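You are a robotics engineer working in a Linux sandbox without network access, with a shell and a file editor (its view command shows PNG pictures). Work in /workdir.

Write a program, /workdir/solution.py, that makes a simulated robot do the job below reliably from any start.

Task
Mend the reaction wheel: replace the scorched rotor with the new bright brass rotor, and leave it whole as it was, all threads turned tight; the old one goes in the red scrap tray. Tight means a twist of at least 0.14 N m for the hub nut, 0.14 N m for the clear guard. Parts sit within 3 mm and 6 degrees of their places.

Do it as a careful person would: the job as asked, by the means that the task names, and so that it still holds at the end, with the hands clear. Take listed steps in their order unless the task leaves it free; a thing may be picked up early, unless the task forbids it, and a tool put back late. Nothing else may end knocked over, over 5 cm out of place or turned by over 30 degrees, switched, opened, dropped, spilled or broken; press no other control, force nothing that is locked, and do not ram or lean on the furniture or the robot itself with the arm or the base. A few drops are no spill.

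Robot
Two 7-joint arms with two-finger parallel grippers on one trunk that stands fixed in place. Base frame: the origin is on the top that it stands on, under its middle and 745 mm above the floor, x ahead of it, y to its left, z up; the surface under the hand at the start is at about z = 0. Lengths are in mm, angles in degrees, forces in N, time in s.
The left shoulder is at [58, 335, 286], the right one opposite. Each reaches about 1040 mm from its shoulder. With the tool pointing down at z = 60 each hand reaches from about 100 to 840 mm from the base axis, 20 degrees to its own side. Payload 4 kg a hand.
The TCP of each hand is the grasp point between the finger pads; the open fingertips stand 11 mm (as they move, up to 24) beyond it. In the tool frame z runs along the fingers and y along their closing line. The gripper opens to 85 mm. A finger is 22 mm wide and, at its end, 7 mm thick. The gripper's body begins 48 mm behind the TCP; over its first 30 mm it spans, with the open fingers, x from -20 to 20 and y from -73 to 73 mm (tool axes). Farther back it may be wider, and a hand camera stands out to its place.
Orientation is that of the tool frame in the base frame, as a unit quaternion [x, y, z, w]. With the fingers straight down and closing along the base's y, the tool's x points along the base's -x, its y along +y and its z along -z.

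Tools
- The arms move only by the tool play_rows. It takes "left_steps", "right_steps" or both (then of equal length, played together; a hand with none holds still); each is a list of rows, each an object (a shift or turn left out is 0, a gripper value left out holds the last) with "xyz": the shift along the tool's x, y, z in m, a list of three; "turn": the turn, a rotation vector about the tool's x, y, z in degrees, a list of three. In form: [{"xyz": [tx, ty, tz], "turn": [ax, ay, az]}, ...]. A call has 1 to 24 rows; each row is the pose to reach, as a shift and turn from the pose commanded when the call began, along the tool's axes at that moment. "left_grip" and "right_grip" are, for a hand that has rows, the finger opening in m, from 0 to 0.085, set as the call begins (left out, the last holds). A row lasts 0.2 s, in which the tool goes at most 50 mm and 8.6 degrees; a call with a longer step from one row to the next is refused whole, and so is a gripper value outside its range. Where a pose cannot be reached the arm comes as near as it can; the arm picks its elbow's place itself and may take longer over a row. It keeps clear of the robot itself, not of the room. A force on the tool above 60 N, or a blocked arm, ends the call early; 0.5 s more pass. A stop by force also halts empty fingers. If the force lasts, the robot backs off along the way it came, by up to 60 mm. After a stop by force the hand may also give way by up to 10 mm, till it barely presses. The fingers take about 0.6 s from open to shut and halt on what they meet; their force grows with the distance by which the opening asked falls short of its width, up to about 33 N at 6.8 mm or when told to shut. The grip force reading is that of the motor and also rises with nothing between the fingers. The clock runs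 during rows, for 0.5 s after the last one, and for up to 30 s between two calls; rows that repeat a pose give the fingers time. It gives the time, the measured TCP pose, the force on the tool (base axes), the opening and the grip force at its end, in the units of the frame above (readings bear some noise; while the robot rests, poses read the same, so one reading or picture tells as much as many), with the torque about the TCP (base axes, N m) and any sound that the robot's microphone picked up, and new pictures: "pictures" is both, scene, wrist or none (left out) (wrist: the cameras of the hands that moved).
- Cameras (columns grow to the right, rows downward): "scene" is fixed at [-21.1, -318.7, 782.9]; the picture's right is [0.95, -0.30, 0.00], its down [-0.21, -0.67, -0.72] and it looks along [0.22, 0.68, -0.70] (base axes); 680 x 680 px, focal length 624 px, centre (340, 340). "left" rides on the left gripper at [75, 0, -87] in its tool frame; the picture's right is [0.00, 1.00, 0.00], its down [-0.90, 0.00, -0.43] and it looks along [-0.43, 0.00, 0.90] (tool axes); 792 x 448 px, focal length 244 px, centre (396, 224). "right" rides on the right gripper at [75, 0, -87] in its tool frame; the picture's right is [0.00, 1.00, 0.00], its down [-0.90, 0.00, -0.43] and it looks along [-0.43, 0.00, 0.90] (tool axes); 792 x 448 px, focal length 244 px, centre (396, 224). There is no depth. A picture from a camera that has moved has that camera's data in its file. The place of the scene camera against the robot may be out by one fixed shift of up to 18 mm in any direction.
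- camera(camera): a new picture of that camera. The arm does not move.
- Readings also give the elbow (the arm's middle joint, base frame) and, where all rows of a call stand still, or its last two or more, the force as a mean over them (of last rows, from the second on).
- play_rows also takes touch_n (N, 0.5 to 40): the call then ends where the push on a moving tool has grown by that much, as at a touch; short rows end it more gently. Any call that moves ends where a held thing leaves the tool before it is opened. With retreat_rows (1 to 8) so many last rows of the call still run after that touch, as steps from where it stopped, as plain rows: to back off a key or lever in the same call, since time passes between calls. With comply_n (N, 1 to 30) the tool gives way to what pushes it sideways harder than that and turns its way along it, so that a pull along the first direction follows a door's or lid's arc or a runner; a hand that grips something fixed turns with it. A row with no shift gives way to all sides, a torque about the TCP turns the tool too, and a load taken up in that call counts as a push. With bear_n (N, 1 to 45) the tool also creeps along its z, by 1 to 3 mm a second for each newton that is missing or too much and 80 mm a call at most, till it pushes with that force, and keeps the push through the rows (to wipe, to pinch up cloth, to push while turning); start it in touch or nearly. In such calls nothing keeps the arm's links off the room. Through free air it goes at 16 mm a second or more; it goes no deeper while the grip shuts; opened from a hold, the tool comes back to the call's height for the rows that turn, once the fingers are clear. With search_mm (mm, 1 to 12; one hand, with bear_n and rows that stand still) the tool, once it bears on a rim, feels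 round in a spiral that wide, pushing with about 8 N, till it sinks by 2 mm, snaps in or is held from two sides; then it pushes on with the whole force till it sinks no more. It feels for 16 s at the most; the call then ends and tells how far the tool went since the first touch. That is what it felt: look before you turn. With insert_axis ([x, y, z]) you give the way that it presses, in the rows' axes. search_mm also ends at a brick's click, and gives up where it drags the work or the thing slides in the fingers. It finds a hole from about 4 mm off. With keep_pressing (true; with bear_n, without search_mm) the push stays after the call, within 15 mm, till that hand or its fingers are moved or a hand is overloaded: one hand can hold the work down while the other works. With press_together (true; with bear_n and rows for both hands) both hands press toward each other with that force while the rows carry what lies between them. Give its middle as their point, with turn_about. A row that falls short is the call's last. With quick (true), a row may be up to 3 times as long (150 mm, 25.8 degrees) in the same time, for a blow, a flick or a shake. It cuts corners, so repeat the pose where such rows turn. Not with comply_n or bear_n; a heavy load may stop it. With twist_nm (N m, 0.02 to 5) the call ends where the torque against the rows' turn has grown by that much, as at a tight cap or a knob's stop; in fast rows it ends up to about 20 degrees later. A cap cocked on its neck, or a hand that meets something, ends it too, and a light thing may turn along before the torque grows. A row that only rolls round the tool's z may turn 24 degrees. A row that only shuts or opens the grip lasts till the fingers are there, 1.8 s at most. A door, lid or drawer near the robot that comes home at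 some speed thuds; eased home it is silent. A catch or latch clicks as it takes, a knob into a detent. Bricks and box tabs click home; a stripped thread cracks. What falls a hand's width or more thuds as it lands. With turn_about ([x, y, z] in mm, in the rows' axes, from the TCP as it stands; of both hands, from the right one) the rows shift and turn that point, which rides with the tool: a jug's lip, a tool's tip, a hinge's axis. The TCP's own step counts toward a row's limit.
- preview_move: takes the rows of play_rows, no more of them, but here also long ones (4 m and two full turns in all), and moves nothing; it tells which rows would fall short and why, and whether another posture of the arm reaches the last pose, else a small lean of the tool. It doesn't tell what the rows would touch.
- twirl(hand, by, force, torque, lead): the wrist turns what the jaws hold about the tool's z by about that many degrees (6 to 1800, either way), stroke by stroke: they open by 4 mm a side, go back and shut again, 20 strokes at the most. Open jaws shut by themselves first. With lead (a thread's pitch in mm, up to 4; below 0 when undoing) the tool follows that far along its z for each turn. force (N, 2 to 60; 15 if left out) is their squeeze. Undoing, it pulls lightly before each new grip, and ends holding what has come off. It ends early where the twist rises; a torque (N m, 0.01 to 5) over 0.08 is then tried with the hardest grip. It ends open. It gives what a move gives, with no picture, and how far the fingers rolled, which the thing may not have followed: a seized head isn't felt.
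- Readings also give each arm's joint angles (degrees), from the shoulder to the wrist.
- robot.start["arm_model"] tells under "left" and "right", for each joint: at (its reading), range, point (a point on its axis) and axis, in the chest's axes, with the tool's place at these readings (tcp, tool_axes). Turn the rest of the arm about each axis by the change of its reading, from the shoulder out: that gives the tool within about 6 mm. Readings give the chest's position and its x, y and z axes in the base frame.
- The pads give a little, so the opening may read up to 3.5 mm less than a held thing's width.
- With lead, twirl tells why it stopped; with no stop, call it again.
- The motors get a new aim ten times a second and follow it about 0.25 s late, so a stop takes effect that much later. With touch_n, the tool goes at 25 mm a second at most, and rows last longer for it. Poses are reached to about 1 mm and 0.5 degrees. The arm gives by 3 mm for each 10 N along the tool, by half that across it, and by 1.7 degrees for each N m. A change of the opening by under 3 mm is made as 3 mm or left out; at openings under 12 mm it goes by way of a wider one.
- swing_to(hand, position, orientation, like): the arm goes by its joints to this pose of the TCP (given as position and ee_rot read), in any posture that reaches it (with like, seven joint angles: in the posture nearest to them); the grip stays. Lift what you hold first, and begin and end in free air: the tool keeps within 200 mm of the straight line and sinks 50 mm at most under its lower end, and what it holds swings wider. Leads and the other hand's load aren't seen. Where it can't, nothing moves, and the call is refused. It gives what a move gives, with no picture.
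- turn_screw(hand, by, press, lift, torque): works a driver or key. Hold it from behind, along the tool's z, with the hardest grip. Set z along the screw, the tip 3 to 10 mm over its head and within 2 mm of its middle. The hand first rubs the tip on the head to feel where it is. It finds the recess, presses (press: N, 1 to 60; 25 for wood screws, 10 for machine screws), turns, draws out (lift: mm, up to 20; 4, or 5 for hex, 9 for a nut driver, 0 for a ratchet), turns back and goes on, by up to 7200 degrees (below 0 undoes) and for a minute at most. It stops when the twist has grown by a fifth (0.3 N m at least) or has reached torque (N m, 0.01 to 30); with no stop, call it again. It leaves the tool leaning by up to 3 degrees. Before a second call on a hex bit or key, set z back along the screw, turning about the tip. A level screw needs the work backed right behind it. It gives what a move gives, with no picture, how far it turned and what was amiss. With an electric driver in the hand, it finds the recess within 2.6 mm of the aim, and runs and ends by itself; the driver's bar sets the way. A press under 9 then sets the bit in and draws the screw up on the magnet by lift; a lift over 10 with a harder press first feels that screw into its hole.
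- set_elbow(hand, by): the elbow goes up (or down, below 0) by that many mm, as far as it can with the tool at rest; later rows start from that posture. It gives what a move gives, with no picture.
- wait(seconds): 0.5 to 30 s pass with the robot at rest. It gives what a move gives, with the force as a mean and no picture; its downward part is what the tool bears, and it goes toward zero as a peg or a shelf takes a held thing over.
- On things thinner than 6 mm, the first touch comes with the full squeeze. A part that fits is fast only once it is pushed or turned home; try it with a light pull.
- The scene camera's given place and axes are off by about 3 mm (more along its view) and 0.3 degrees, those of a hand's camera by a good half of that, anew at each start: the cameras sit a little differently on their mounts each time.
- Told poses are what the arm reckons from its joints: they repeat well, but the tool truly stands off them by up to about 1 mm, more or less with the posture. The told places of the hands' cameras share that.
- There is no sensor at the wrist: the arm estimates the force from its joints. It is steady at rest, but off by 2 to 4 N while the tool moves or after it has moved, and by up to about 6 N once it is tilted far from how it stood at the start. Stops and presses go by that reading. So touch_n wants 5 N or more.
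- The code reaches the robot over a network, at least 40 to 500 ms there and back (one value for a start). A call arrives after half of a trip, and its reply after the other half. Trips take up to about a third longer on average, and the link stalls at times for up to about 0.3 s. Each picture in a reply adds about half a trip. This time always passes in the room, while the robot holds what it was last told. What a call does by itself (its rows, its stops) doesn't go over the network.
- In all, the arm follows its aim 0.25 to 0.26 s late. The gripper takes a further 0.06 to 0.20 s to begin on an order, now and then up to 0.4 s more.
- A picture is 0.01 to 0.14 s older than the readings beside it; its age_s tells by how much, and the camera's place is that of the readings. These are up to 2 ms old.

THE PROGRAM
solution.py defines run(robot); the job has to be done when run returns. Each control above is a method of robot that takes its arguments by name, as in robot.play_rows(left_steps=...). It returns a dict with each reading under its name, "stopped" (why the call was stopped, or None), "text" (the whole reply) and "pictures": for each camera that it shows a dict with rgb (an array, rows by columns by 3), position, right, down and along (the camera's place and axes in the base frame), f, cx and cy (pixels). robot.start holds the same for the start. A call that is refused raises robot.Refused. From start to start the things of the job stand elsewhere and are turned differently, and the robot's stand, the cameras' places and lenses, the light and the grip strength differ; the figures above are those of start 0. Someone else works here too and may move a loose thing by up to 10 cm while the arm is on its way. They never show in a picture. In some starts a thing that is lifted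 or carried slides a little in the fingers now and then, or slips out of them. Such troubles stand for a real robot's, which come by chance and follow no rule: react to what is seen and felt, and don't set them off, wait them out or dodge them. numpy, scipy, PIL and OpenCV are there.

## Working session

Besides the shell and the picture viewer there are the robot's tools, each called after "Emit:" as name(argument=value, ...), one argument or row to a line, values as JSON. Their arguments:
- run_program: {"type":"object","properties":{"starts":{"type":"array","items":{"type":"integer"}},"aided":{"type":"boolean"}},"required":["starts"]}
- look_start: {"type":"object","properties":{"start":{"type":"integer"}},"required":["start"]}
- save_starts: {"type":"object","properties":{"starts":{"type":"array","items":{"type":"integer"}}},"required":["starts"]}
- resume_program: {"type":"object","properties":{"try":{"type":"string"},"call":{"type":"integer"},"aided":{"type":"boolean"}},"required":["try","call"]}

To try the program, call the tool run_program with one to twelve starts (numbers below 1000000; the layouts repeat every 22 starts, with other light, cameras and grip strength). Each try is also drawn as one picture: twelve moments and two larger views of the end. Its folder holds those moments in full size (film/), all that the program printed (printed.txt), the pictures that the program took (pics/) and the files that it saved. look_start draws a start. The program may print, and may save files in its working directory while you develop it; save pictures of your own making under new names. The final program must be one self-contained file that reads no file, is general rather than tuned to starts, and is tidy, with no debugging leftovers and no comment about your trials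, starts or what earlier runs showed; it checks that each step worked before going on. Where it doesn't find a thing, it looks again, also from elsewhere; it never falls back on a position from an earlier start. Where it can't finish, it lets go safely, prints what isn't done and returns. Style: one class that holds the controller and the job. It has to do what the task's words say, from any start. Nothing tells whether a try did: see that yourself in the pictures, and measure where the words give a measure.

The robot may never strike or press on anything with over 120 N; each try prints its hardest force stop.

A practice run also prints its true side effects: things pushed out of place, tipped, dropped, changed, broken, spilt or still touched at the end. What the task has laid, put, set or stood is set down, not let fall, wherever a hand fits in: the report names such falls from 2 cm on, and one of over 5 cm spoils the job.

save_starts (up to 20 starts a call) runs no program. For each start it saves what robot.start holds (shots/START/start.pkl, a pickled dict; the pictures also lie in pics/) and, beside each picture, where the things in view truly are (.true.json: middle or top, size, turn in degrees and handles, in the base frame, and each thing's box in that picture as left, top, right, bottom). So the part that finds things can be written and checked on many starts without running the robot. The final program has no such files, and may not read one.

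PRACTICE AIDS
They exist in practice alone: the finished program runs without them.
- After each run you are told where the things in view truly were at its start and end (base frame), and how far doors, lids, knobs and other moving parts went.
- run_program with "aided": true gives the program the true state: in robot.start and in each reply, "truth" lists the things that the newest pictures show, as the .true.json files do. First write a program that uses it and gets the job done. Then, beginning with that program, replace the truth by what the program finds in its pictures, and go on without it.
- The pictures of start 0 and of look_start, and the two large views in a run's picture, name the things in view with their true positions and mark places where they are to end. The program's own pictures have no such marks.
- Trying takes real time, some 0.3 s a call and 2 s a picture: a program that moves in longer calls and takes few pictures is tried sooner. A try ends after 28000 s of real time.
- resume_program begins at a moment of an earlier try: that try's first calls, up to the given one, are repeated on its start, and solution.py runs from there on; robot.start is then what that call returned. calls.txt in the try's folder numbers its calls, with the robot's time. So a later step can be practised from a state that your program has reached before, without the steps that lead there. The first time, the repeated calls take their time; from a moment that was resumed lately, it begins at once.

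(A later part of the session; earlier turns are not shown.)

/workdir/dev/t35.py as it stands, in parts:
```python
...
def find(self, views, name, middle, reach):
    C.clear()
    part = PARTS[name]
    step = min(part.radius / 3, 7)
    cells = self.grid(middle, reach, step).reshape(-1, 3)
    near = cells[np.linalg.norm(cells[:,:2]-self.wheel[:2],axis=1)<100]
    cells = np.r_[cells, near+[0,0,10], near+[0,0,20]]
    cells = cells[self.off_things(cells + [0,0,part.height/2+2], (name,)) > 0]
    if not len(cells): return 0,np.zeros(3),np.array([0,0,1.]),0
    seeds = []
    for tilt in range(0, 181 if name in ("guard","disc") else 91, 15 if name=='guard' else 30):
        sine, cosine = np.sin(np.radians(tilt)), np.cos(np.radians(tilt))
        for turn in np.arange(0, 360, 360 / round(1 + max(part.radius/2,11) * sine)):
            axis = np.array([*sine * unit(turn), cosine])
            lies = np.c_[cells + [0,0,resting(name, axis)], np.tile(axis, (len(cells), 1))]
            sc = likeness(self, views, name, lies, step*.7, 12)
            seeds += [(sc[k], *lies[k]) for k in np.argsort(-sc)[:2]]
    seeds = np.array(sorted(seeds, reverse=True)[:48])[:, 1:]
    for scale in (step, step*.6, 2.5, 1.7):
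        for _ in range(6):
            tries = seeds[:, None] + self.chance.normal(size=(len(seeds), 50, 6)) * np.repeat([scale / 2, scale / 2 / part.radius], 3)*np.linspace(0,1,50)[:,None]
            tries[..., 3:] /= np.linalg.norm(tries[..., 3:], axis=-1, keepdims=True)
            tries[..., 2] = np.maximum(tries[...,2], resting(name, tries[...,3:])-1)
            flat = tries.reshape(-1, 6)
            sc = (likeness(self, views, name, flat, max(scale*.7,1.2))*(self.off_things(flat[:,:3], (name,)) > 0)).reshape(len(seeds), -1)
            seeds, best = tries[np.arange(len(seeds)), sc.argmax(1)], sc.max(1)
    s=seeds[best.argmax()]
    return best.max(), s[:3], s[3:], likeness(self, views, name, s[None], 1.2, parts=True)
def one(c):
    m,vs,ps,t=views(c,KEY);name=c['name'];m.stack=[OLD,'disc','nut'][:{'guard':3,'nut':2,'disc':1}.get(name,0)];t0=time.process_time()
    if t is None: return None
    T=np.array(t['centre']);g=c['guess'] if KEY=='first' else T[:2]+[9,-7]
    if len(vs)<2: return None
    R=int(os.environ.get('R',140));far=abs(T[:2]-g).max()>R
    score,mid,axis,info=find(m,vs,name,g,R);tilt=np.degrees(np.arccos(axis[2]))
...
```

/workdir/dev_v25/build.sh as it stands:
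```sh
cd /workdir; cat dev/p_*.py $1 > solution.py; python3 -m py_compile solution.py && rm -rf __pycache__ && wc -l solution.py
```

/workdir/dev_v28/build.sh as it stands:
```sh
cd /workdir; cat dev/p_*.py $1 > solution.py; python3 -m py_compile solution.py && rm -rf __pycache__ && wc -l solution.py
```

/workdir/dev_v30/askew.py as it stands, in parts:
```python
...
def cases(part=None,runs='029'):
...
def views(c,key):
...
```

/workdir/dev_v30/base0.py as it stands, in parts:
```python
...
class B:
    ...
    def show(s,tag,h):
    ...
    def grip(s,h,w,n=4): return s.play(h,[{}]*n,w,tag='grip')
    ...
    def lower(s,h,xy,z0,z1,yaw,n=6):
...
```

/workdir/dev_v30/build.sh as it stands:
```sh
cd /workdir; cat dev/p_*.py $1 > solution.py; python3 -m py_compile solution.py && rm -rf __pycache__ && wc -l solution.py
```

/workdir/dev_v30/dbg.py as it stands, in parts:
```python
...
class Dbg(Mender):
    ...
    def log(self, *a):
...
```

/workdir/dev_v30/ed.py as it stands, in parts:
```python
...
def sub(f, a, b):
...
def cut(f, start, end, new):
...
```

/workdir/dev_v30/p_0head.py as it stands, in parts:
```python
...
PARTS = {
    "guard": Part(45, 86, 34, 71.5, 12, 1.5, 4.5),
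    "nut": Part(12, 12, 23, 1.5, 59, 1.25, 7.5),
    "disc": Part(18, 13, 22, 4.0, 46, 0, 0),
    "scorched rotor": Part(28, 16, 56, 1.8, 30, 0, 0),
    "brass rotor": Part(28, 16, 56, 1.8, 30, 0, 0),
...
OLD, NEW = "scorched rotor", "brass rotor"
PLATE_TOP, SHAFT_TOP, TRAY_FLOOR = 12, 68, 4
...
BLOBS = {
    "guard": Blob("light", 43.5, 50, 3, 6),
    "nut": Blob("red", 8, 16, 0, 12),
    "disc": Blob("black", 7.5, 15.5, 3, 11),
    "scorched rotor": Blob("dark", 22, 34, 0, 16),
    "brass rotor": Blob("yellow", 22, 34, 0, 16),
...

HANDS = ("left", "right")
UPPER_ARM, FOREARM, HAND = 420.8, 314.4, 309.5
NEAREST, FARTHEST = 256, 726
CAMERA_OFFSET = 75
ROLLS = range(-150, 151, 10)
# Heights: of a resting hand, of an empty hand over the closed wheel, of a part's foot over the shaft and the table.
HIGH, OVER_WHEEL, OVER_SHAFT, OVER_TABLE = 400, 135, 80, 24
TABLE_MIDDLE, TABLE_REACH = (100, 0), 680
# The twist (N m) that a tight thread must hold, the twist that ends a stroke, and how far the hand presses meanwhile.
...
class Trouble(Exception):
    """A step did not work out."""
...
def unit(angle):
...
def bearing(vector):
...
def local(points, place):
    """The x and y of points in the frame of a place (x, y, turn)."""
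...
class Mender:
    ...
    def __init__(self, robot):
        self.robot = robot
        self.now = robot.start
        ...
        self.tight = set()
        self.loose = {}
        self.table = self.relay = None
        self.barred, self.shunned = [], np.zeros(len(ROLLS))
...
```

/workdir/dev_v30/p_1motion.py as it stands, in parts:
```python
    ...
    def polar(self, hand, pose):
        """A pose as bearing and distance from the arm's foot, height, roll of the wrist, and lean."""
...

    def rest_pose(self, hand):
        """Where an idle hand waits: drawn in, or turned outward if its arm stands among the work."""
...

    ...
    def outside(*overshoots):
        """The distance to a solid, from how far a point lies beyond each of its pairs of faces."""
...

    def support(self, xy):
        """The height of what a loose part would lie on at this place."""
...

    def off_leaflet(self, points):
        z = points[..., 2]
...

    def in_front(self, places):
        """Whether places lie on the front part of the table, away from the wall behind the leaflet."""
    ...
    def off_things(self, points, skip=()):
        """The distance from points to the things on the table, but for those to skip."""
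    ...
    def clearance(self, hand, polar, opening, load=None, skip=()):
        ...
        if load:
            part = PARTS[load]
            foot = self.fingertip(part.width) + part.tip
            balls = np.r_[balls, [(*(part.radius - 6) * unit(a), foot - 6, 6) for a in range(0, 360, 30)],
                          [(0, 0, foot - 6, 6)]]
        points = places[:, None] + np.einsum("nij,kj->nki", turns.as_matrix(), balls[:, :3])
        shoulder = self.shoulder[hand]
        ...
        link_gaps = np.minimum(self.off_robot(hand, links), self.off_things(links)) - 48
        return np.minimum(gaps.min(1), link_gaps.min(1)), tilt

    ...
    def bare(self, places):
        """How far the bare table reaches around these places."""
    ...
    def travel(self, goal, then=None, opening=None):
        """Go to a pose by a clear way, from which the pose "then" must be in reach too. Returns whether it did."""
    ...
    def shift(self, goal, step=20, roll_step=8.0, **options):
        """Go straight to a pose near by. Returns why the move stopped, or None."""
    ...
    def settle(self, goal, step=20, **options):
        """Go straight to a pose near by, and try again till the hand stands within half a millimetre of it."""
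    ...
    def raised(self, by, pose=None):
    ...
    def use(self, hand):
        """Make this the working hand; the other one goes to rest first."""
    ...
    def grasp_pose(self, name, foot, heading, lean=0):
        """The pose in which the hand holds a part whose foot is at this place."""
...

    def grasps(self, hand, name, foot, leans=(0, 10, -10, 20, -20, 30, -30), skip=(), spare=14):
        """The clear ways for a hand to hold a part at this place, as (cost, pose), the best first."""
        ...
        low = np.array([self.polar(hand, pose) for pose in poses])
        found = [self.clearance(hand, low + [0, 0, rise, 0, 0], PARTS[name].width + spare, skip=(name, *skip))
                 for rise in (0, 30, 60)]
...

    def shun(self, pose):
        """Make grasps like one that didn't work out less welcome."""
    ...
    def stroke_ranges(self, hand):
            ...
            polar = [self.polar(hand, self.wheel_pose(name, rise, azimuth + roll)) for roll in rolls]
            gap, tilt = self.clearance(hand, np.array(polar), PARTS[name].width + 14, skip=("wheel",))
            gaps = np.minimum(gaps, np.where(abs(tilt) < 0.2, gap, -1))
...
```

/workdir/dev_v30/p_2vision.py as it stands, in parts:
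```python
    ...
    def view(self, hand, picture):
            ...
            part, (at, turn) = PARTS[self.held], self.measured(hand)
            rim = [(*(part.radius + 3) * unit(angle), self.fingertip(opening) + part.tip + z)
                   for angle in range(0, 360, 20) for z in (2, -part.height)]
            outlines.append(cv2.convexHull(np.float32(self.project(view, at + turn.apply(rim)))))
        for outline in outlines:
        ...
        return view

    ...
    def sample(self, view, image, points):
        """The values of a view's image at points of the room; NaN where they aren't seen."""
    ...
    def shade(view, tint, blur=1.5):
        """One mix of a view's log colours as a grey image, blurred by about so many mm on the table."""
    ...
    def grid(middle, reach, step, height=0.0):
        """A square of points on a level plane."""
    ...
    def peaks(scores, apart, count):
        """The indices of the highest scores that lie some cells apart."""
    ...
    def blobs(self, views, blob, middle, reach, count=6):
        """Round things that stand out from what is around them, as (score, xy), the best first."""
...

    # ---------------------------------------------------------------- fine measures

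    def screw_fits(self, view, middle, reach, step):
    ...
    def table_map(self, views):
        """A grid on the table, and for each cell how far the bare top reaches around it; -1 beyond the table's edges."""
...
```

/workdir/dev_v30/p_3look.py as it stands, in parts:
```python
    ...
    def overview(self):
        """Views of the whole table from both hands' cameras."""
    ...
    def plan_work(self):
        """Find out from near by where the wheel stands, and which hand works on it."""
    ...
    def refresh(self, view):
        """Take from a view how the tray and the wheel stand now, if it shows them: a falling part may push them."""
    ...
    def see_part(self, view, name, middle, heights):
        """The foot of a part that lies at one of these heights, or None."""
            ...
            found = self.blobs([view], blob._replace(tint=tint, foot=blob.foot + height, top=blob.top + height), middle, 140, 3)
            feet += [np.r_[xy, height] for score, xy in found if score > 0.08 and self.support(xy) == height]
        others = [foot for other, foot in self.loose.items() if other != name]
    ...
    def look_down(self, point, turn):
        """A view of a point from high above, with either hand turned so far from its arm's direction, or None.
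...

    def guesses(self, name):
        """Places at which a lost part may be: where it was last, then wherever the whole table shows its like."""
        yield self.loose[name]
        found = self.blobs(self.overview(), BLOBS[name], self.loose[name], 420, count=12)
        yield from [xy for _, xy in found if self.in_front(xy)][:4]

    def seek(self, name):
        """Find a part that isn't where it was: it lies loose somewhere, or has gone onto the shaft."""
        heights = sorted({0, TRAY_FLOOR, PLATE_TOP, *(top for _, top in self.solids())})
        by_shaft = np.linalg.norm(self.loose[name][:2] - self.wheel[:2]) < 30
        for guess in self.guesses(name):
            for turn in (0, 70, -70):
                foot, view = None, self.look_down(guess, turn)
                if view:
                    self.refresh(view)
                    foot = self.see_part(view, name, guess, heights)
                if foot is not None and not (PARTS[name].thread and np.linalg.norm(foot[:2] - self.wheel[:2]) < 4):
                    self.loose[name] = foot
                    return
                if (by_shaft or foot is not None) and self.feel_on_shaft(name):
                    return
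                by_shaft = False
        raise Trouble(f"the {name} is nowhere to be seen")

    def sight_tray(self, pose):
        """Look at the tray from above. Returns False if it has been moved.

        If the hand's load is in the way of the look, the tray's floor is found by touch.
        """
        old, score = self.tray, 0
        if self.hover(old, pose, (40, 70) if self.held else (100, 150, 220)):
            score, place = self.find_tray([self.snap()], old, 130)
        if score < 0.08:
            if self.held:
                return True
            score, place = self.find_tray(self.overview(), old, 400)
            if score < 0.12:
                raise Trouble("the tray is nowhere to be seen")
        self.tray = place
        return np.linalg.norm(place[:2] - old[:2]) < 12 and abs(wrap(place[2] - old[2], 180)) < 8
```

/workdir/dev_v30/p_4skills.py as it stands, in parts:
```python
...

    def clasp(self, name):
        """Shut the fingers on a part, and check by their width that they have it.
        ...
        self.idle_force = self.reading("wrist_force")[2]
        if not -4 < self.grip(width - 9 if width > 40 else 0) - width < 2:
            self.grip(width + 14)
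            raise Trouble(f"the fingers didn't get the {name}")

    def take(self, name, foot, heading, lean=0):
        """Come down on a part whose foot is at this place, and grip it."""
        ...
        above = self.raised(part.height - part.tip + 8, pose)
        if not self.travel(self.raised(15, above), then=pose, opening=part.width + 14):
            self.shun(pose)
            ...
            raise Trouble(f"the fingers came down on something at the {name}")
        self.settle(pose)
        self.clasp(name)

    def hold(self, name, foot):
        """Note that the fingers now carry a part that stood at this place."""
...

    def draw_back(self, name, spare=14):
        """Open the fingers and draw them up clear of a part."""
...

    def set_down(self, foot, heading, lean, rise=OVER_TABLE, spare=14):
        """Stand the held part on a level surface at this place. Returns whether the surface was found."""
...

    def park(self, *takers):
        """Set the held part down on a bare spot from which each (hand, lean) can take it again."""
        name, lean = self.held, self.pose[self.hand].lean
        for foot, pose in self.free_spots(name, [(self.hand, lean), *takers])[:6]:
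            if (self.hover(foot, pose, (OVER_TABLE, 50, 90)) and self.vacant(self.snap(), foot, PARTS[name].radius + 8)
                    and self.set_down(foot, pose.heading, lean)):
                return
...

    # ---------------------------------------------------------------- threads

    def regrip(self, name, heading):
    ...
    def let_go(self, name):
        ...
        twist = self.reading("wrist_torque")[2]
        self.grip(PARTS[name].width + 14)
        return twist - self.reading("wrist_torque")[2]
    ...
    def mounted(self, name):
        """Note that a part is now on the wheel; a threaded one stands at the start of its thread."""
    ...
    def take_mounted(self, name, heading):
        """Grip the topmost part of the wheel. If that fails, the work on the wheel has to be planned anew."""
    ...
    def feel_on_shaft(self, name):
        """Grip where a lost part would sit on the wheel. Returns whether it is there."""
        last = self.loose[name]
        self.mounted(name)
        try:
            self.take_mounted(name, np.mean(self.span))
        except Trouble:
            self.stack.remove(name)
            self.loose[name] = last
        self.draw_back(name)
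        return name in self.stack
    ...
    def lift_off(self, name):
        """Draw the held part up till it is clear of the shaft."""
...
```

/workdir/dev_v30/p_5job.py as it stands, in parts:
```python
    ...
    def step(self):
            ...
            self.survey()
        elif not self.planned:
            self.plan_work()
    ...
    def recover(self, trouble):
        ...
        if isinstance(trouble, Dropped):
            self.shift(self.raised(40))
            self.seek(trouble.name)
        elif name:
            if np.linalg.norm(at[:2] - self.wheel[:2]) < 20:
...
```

```bash
cd /workdir/dev; cat > t36.py <<'E'
from askew import *
ims=[]
for c in sorted(cases(),key=lambda c:c['name']):
    if not c['over']: continue
    m,vs,ps,t=views(c,'over');_,_,_,t=views(c,'snaps');name=c['name'];T=np.array(t['centre'])
    m.stack=[OLD,'disc','nut'][:{'guard':3,'nut':2,'disc':1}.get(name,0)]
    cells,room=m.table_map(vs)
    old=m.bare(cells[...,:2].reshape(-1,2)).reshape(room.shape)
    new=(room<3)&(room>-1)&(old>8)&(m.off_things(cells,(name,))>8)
    sc=cv2.GaussianBlur(np.float32(new),(0,0),4)
    pk=m.peaks(sc,12,5)
    b=m.blobs(vs,BLOBS[name],c['guess'],420,count=12);b=[xy for _,xy in b if m.in_front(xy)][:4]
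    print(c['d'][-3:],name[:5],c['tilt'],f"far {np.linalg.norm(T[:2]-c['guess']):.0f}",'new',[(round(float(sc[p]),2),int(np.linalg.norm(cells[p][:2]-T[:2]))) for p in pk[:3]],'blob',[int(np.linalg.norm(xy-T[:2])) for xy in b])
E
python3 t36.py | head -50
```

```text
154 brass 5 far 52 new [(0.92, 146), (0.72, 312), (0.39, 57)] blob [7, 72, 137, 211]
155 brass 18 far 31 new [(0.99, 316), (0.98, 269), (0.68, 25)] blob [1, 76, 118, 308]
157 brass 17 far 53 new [(0.8, 150), (0.61, 43), (0.46, 91)] blob [4, 86, 53, 291]
168 brass 164 far 6 new [(0.88, 58), (0.83, 389), (0.53, 445)] blob [84, 93, 1, 199]
175 brass 30 far 52 new [(0.84, 39), (0.33, 346), (0.22, 317)] blob [3, 87, 386, 287]
154 disc 180 far 76 new [(0.87, 6), (0.34, 170), (0.16, 225)] blob [115, 9, 157, 133]
155 disc 180 far 54 new [(1.0, 226), (0.98, 96), (0.95, 27)] blob [380, 108, 267, 6]
161 disc 22 far 63 new [(0.91, 715), (0.36, 322), (0.36, 20)] blob [307, 1, 88, 301]
163 disc 162 far 52 new [(1.0, 302), (0.88, 106), (0.42, 21)] blob [433, 76, 102, 10]
165 disc 180 far 63 new [(1.0, 277), (0.98, 165), (0.95, 249)] blob [263, 6, 157, 449]
168 disc 32 far 17 new [(0.72, 116), (0.36, 169), (0.26, 23)] blob [368, 376, 81, 129]
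171 disc 27 far 55 new [(0.9, 240), (0.86, 264), (0.73, 315)] blob [2, 67, 125, 147]
154 guard 92 far 164 new [(0.99, 10), (0.02, 273), (0.02, 276)] blob [294, 212, 168, 142]
155 guard 146 far 87 new [(1.0, 195), (0.83, 6), (0.44, 146)] blob [308, 130, 19, 394]
156 guard 146 far 85 new [(1.0, 401), (0.98, 34), (0.8, 427)] blob [418, 464, 111, 258]
157 guard 146 far 62 new [(0.88, 13), (0.16, 228), (0.07, 184)] blob [230, 357, 82, 468]
158 guard 24 far 56 new [(0.72, 429), (0.65, 391), (0.19, 446)] blob [454, 253, 161, 236]
159 guard 23 far 59 new [(0.09, 414), (0.09, 557), (0.09, 77)] blob [243, 205, 229, 272]
161 guard 146 far 119 new [(0.93, 13), (0.91, 755), (0.34, 127)] blob [433, 306, 259, 103]
165 guard 92 far 172 new [(1.0, 394), (0.99, 10), (0.95, 426)] blob [435, 143, 295, 70]
168 guard 146 far 62 new [(0.98, 7), (0.71, 177), (0.1, 508)] blob [320, 152, 105, 284]
171 guard 92 far 176 new [(0.95, 9), (0.9, 371), (0.86, 518)] blob [523, 417, 253, 395]
175 guard 146 far 102 new [(0.85, 30), (0.13, 180), (0.13, 177)] blob [342, 539, 147, 172]
154 nut 90 far 205 new [(0.31, 168), (0.13, 84), (0.12, 10)] blob [3, 56, 61, 137]
155 nut 180 far 72 new [(1.0, 226), (0.44, 321), (0.44, 9)] blob [2, 331, 265, 363]
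157 nut 90 far 35 new [(0.59, 6), (0.44, 154), (0.05, 89)] blob [4, 253, 264, 107]
161 nut 180 far 103 new [(0.91, 583), (0.33, 270), (0.29, 228)] blob [2, 354, 280, 227]
163 nut 90 far 133 new [(0.64, 3), (0.25, 810), (0.24, 846)] blob [2, 323, 445, 461]
171 nut 90 far 116 new [(0.93, 237), (0.9, 309), (0.86, 436)] blob [0, 251, 336, 157]
163 scorc 19 far 95 new [(1.0, 183), (0.88, 97), (0.52, 657)] blob [42, 7, 386, 106]
168 scorc 162 far 50 new [(0.99, 9), (0.76, 152), (0.34, 232)] blob [132, 2, 474, 124]
171 scorc 14 far 57 new [(0.31, 241), (0.26, 272), (0.16, 163)] blob [44, 205, 3, 195]
```

```bash
cd /workdir/dev; sed -i "s/g=c\['guess'\] if KEY=='first'/g=c['guess'] if KEY!='snaps'/; s/step = min(part.radius \/ 3, 7)/step = max(min(part.radius \/ 3, 7), reach\/50)/" t35.py; export W=1; time K=over R=300 python3 t35.py guard | head -30
```

```text
154 guard t92 dt=-3 e=[0, 2, 0] s=0.24  c8              | 155 guard t146 dt=16 e=[5, -18, 7] s=0.22  c10         
156 guard t146 dt=-59 e=[-115, -138, 26] s=0.19  c10    | 157 guard t146 dt=-4 e=[2, 1, 0] s=0.27  c9            
158 guard t24 dt=70 e=[-122, 221, -17] s=0.21  c10      | 159 guard t23 dt=13 e=[7, 2, 1] s=0.20  c11            
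161 guard t146 dt=-74 e=[-162, 216, 12] s=0.17  c9      | 165 guard t92 dt=-4 e=[0, 1, 1] s=0.23  c11            
168 guard t146 dt=-2 e=[-1, -1, 5] s=0.25  c11          | 171 guard t92 dt=18 e=[-165, 232, 2] s=0.18  c10       
175 guard t146 dt=21 e=[6, -22, 8] s=0.25  c11         
real	0m59.988s
user	1m50.454s
sys	0m0.197s
```

```bash
cd /workdir/dev; cat ed.py; cat > e34.py <<'E'
from ed import *
sub(H, '''
HANDS = ("left", "right")''', '''# The round pieces by which a part is known from any side: their radius, wall, and ends from the part's middle; which
# end of the part shows them, and how well they show from abeam.
Piece = namedtuple("Piece", "tint radius wall low high end abeam")
BORES = {name: [Piece("black", 4, 4, end * part.height / 2, end * part.height / 2, end, 0) for end in (1, -1)]
         for name, part in PARTS.items()}
PIECES = {
    "guard": [Piece("light", 44.5, 2, -43, -29, 0, 1), Piece("black", 17, 17, 27, 43, 1, 1)],
    "nut": [Piece("red", 11.8, 8, -6, 6, 0, 1), *BORES["nut"]],
    "disc": [Piece("black", 11, 7, -3.5, 6.5, 1, 0.3), Piece("black", 18, 14, -6.5, -3.5, -1, 0.3), *BORES["disc"]],
    "scorched rotor": [Piece("dark", 28, 24, -8, 8, 0, 1), *BORES[OLD]],
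    "brass rotor": [Piece("yellow", 28, 24, -8, 8, 0, 1), *BORES[NEW]],
}

HANDS = ("left", "right")''')
sub(H, '''NEAREST, FARTHEST = 256, 726
''', '''NEAREST, FARTHEST, WRIST_BEND = 256, 726, 118
''')
sub(H, '''ROLLS = range(-150, 151, 10)
''', '''ROLLS = range(-150, 151, 10)
# How far the tool may lean over the table; how much wider than a part the fingers open, and than one that lies askew.
MOST_LEAN, SPARE, WIDE = 42, 14, 28
''')
sub(H, '''        self.loose = {}
''', '''        self.loose, self.lost = {}, None
''')
cut(M, '''    def support(self, xy):''', '''    def off_leaflet(''', '''    def support(self, name, xy):
        """The height of what a loose part would lie on at this place."""
        x, y = local(xy, self.wheel)
        if self.outside(abs(x) - 60, abs(y) - 60) < PARTS[name].radius - 2:
            return PLATE_TOP
        x, y = local(xy, self.tray)
        return TRAY_FLOOR if abs(x) < 63 and abs(y) < 48 else 0

''')
sub(M, '''    def rest_pose(self, hand):''', '''    def around_load(self, lean, radius, rises):
        """Rings of points about the held part's upright axis, so far over its foot, in the frame of the leaning tool."""
        back, _, down = self.grasp_pose(self.held, np.zeros(3), 0, lean).at
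        rings = [(*radius * unit(angle) - [back, 0], down - rise) for angle in range(0, 360, 24) for rise in rises]
        return Rotation.from_euler("y", -lean, degrees=True).apply(rings)

    def rest_pose(self, hand):''')
cut(M, '''            part = PARTS[load]
''', '''        points = places[:, None] + np.einsum''', '''            rim = self.around_load(polar[-1, 4], PARTS[load].radius - 6, [6])
            balls = np.r_[balls, [(*point, 6) for point in (*rim, rim.mean(0))]]
''')
sub(M, '''        return np.minimum(gaps.min(1), link_gaps.min(1)), tilt''', '''        bends = np.sum((wrists - elbows) * (places - wrists), axis=1) / (FOREARM * HAND)
        return np.where(bends > np.cos(np.radians(WRIST_BEND)), np.minimum(gaps.min(1), link_gaps.min(1)), -50), tilt''')
sub(M, "skip=(), spare=14):", "spare=SPARE):")
sub(M, "skip=(name, *skip))", "skip=(name,))")
sub(M, "PARTS[name].width + 14", "PARTS[name].width + SPARE")
cut(V, '''            rim = [(*(part.radius + 3)''', '''            outlines.append(cv2.convexHull''', '''            rim = self.around_load(self.pose[hand].lean, part.radius + 3, [-2, part.height])
''')
sub(V, '''    # ---------------------------------------------------------------- fine measures
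''', '''    def piece_fits(self, view, image, piece, lies, depth):
        """For each lie (middle and axis) of a part: how a piece stands out along its outline, and how well it would show."""
        middles, axes = np.float32(lies[:, None, :3]), np.float32(lies[:, None, 3:])
        cosine, sine = np.float32(unit(np.arange(0, 360, 24))).T[..., None]
        sight = np.float32(view.position) - middles
        along = (sight * axes).sum(-1, keepdims=True)
        off = np.linalg.norm(sight - along * axes, axis=-1, keepdims=True) + 1e-3
        toward = (sight - along * axes) / off
        spokes = cosine * toward + sine * np.cross(axes, toward)
        level, half = (piece.high + piece.low) / 2, (piece.high - piece.low) / 2
        ends = axes * np.float32(np.where((off * cosine > piece.radius) == (along > level), -1, 1) * (half > 0))
        inner, outer = (self.sample(view, image, middles + level * axes + max(half + out, 0) * ends + (piece.radius + out) * spokes)
                        for out in (-min(depth, piece.wall), depth))
        contrast, shown = np.nan_to_num(inner - outer), np.clip(piece.abeam + 2 * piece.end * along / off, 0, 1).ravel()
        return np.mean(contrast / (abs(contrast) + 0.3), axis=1) * shown, shown

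    def judge(self, views, name, depth):
        """A function that scores lies of a part: all pieces that would show must, and it can't be inside a known thing."""
        looks = [[(view, self.shade(view, piece.tint, depth / 2.5), piece) for piece in PIECES[name]] for view in views]

        def scores(lies):
            fits, shown = np.sum([[self.piece_fits(*look, lies, depth) for look in row] for row in looks], axis=0).swapaxes(0, 1)
            mean = np.sum(shown * np.log(np.maximum(fits / (shown + 1e-6), 0.02)), axis=0) / shown.sum(0)
            return np.exp(mean) * (self.off_things(lies[:, :3], (name,)) > 0)

        return scores

    @staticmethod
    def resting_height(name, axes):
        """How high the middle of a part is that rests on the table with this axis."""
        sine = np.linalg.norm(axes[..., :2], axis=-1)
        return np.max([piece.radius * sine - z * axes[..., 2] for piece in PIECES[name] for z in (piece.low, piece.high)], axis=0)

    def find_lie(self, views, name, guess, reach):
        """How a part lies that may have tipped over, as (score, middle, axis): searched on a grid, then at random."""
        radius, sided = PARTS[name].radius, name in ("guard", "disc")
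        step = max(min(radius / 3, 7), reach / 50)
        cells = self.grid(guess, reach, step).reshape(-1, 3)
        on_wheel = cells[np.linalg.norm(cells[:, :2] - self.wheel[:2], axis=1) < 100]
        cells = np.concatenate([cells] + [on_wheel + [0, 0, rise] for rise in (10, 20)])
        scores, seeds = self.judge(views, name, 0.7 * step), []
        for cosine, sine in unit(np.arange(0, 181 if sided else 91, 15 if radius > 30 else 30)):
            for way in unit(np.linspace(0, 360, round(1 + max(radius / 2, 11) * sine), endpoint=False)):
                axis = np.array([*sine * way, cosine])
                lies = np.c_[cells + [0, 0, self.resting_height(name, axis)], np.tile(axis, (len(cells), 1))]
                found = scores(lies)
                seeds += [(found[k], *lies[k]) for k in np.argsort(-found)[:2]]
        seeds = np.array(sorted(seeds, reverse=True)[:48])[:, 1:]
        for scale in (step, 0.6 * step, 2.5, 1.7):
            scores, spread = self.judge(views, name, 0.7 * scale), np.repeat([scale / 2, scale / 2 / radius], 3)
            for _ in range(6):
                tries = seeds[:, None] + self.chance.normal(size=(len(seeds), 50, 6)) * spread * np.linspace(0, 1, 50)[:, None]
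                tries[..., 3:] /= np.linalg.norm(tries[..., 3:], axis=-1, keepdims=True)
                tries[..., 2] = np.maximum(tries[..., 2], self.resting_height(name, tries[..., 3:]) - 1)
                found = scores(tries.reshape(-1, 6)).reshape(len(seeds), -1)
                seeds = tries[np.arange(len(seeds)), found.argmax(1)]
        middle, axis = seeds[found.max(1).argmax()].reshape(2, 3)
        return found.max(), middle, axis if sided or axis[2] > 0 else -axis

    # ---------------------------------------------------------------- fine measures
''')
sub(L, "self.support(xy) == height", "self.support(name, xy) == height")
cut(L, '''    def guesses(self, name):''', '''    def sight_tray(''', '''    def guesses(self, name):
        """Places at which a lost part may be: where it was last, then wherever the whole table shows its like."""
        last = self.loose[name]
        yield last
        views = self.overview()
        upright = [xy for _, xy in self.blobs(views, BLOBS[name], last, 420, count=12) if self.in_front(xy)]
        yield from upright[:1]
        yield self.find_lie(views, name, last, 300)[1]
        yield from upright[1:4]

    def search(self, name, guess, again=True):
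        """Look for a lost part around a place, from three sides. Returns whether it is there; one askew is righted."""
        views, off_axis = [], np.linalg.norm(guess[:2] - self.wheel[:2])
        for turn in (0, 70, -70):
            view = self.look_down(guess, turn)
            if view:
                views.append(view)
                self.refresh(view)
                foot = self.see_part(view, name, guess, (0, TRAY_FLOOR))
                if foot is not None:
                    self.loose[name], self.lost = foot, None
                    return True
            if not turn and off_axis < 10 and self.feel_on_shaft(name):
                return True
        score, middle, axis = self.find_lie(views, name, guess, 200) if len(views) > 1 else (0, guess, None)
        least = 0.25 if name == "guard" else 0.38
        if score > least and np.linalg.norm(middle[:2] - guess[:2]) < 80 and np.linalg.norm(middle[:2] - self.wheel[:2]) > 9:
            self.loose[name] = middle - [0, 0, PARTS[name].height / 2]
            self.right(name, middle, axis)
            return True
        return (10 <= off_axis < 45 and self.feel_on_shaft(name)
                or again and score > 0.8 * least and self.search(name, middle, again=False))

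    def seek(self, name):
        """Find a part that isn't where it was, till it is seen to stand free or is felt on the shaft."""
        self.lost = name
        for _ in range(5):
            if not any(self.search(name, guess) for guess in self.guesses(name)):
                raise Trouble(f"the {name} is nowhere to be seen")
            if not self.lost:
                return
        raise Trouble(f"the {name} can't be righted")

''')
sub(K, '''    def clasp(self, name):''', '''    def clasp(self, name, spare=SPARE):''')
sub(K, '''- width < 2:
            self.grip(width + 14)''', '''- width < spare - 12:
            self.grip(width + spare)''')
sub(K, "def take(self, name, foot, heading, lean=0):", "def take(self, name, foot, heading, lean=0, spare=SPARE):")
sub(K, "opening=part.width + 14):", "opening=part.width + spare):")
sub(K, '''        self.settle(pose)
        self.clasp(name)''', '''        self.settle(pose)
        self.clasp(name, spare)''')
sub(K, "def draw_back(self, name, spare=14):", "def draw_back(self, name, spare=SPARE):")
sub(K, "rise=OVER_TABLE, spare=14):", "rise=OVER_TABLE, spare=SPARE):")
sub(K, "self.grip(PARTS[name].width + 14)", "self.grip(PARTS[name].width + SPARE)")
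sub(K, '''    def park(self, *takers):
        """Set the held part down on a bare spot from which each (hand, lean) can take it again."""
        name, lean = self.held, self.pose[self.hand].lean
''', '''    def park(self, *takers, swing=0, spare=SPARE):
        """Set the held part down, swung about the closing line, on a bare spot from which each (hand, lean) can take it."""
        name, lean = self.held, self.pose[self.hand].lean + swing
''')
sub(K, "self.set_down(foot, pose.heading, lean)):", "self.set_down(foot, pose.heading, lean, spare=spare)):")
sub(K, '''    # ---------------------------------------------------------------- threads
''', '''    def come_across(self, name, foot, axis, lean):
        """Choose the hand and the grasp whose closing line is square to a part's axis, and which leans the way it does."""
        options = [(cost + 60 * abs(axis[:2] @ unit(pose.heading + 90)), hand, pose) for hand in HANDS
                   for cost, pose in self.grasps(hand, name, foot, (lean, -lean), WIDE)
                   if abs(axis[:2] @ unit(pose.heading + 90)) < 0.35 and axis[:2] @ unit(pose.heading) * pose.lean <= 0]
        if not options:
            raise Trouble(f"no hand can get at the {name}")
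        _, hand, pose = min(options, key=lambda option: option[0])
        self.use(hand)
        return pose

    def topple(self, name, middle, axis):
        """Push a part that has its foot in the air over onto its side, with the fingertips just under its top."""
        away = np.r_[unit(bearing(-axis)), 0]
        tips = middle - (45 * abs(axis[2]) + 20) * away + [0, 0, self.resting_height(name, -axis) - 10]
        pose = self.come_across(name, tips - [0, 0, PARTS[name].tip], axis, 0)
        beyond = pose._replace(at=pose.at + 85 * away)
        if not self.travel(self.raised(35, pose), then=beyond, opening=PARTS[name].width):
            self.shun(pose)
            raise Trouble(f"there is no clear way to the {name}")
        self.lower(pose)
        self.shift(beyond, 5, touch_n=10)
        self.shift(self.raised(45), 10)

    def right(self, name, middle, axis):
        """Take a part that lies askew or on the wheel's plate to a free spot, and turn it toward upright on the way.

        Upside down, the disc is taken by its flange; the guard has to be laid on its side to free its knob.
        """
        part, tilt = PARTS[name], np.degrees(np.arccos(axis[2]))
        if name == "guard" and tilt > 115:
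            self.topple(name, middle, axis)
            return
        lean = min(tilt, MOST_LEAN)
        foot = middle + axis * (part.tip + 6 - part.height / 2 if tilt < 115 else 1.5 - part.height / 2)
        foot[2] = max(foot[2] - 6 - lean / 7, 1.5) - part.tip
        pose = self.come_across(name, foot, axis, lean)
        self.take(name, foot, pose.heading, pose.lean, WIDE)
        self.hold(name, foot)
        if np.linalg.norm(middle[:2] - self.wheel[:2]) < part.radius:
            self.lift_off(name)
        else:
            self.shift(self.raised(OVER_TABLE - min(foot[2], 0)), 8)
        self.park(swing=-np.sign(pose.lean) * min(tilt, 2 * MOST_LEAN), spare=WIDE)

    # ---------------------------------------------------------------- threads
''')
sub(K, '''        last = self.loose[name]
        self.mounted(name)
        try:
            self.take_mounted(name, np.mean(self.span))
''', '''        last = self.loose[name]
        self.mounted(name)
        try:
            if not self.planned:
                self.plan_work()
            self.take_mounted(name, np.mean(self.span))
            self.lost = None
''')
sub(J, '''        elif not self.planned:''', '''        elif self.lost:
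            self.seek(self.lost)
        elif not self.planned:''')
sub(J, '''            self.shift(self.raised(40))
            self.seek(trouble.name)
''', '''            self.lost = trouble.name
            self.shift(self.raised(40))
''')
E
python3 e34.py && sh build.sh; grep -n "skip=" p_*.py | head -20
```

```text
H,M,V,L,K,J,D=('/workdir/dev/'+f for f in 'p_0head.py p_1motion.py p_2vision.py p_3look.py p_4skills.py p_5job.py dbg.py'.split())
def sub(f, a, b):
    s=open(f).read()
    if s.count(a)!=1: print('!!! FAILED sub', f, repr(a[:80]), s.count(a)); return
    open(f,'w').write(s.replace(a,b))
def cut(f, start, end, new):
    s=open(f).read()
    try: i=s.index(start); j=s.index(end, i) if end else len(s)
    except ValueError: print('!!! FAILED cut', f, start); return
    open(f,'w').write(s[:i]+new+s[j:])
1628 solution.py
p_1motion.py:188:    def off_things(self, points, skip=()):
p_1motion.py:205:    def clearance(self, hand, polar, opening, load=None, skip=()):
p_1motion.py:445:        found = [self.clearance(hand, low + [0, 0, rise, 0, 0], PARTS[name].width + spare, skip=(name,))
p_1motion.py:462:            gap, tilt = self.clearance(hand, np.array(polar), PARTS[name].width + SPARE, skip=("wheel",))
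```

```bash
cd /workdir; ls; ls dev dev_v30; wc -l solution.py dev_v30/solution_clean.py
```

```text
dev
dev_v17
dev_v22
dev_v25
dev_v28
dev_v30
pics
runs
shots
solution.py
start0
tmp
dev:
all.sh
askew.py
base0.py
build.sh
cache.py
common.py
data.py
dbg.py
dbg_survey.py
drops.py
drops2.py
e1.py
e2.py
e3.py
e30.py
e31.py
e32.py
e33.py
e34.py
ed.py
el.py
f.sh
g.sh
log.sh
p_0head.py
p_1motion.py
p_2vision.py
p_3look.py
p_4skills.py
p_5job.py
probe1.py
probe5.py
probe6.py
probe7.py
probe8.py
sheet.py
sim.py
t1.py
t10.py
t11.py
t12.py
t13.py
t14.py
t15.py
t16.py
t17.py
t2.py
t20.py
t21.py
t22.py
t23.py
t24.py
t25.py
t26.py
t27.py
t28.py
t29.py
t3.py
t30.py
t31.py
t32.py
t33.py
t34.py
t35.py
t36.py
t4.py
t5.py
t6.py
t7.py
t8.py
t9.py
tmp_probe.py
tw.py
vs.py

dev_v30:
all.sh
askew.py
base0.py
build.sh
cache.py
common.py
data.py
dbg.py
dbg_survey.py
drops.py
e1.py
e2.py
e3.py
e30.py
e31.py
e32.py
e33.py
ed.py
el.py
f.sh
g.sh
log.sh
p_0head.py
p_1motion.py
p_2vision.py
p_3look.py
p_4skills.py
p_5job.py
probe1.py
probe5.py
probe6.py
probe7.py
probe8.py
sheet.py
sim.py
solution_clean.py
t1.py
t10.py
t11.py
t12.py
t13.py
t14.py
t15.py
t16.py
t17.py
t2.py
t20.py
t21.py
t22.py
t23.py
t24.py
t25.py
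t26.py
t27.py
t28.py
t29.py
t3.py
t30.py
t31.py
t32.py
t33.py
t4.py
t5.py
t6.py
t7.py
t8.py
t9.py
tmp_probe.py
tw.py
vs.py
  1628 solution.py
  1482 dev_v30/solution_clean.py
  3110 total
```

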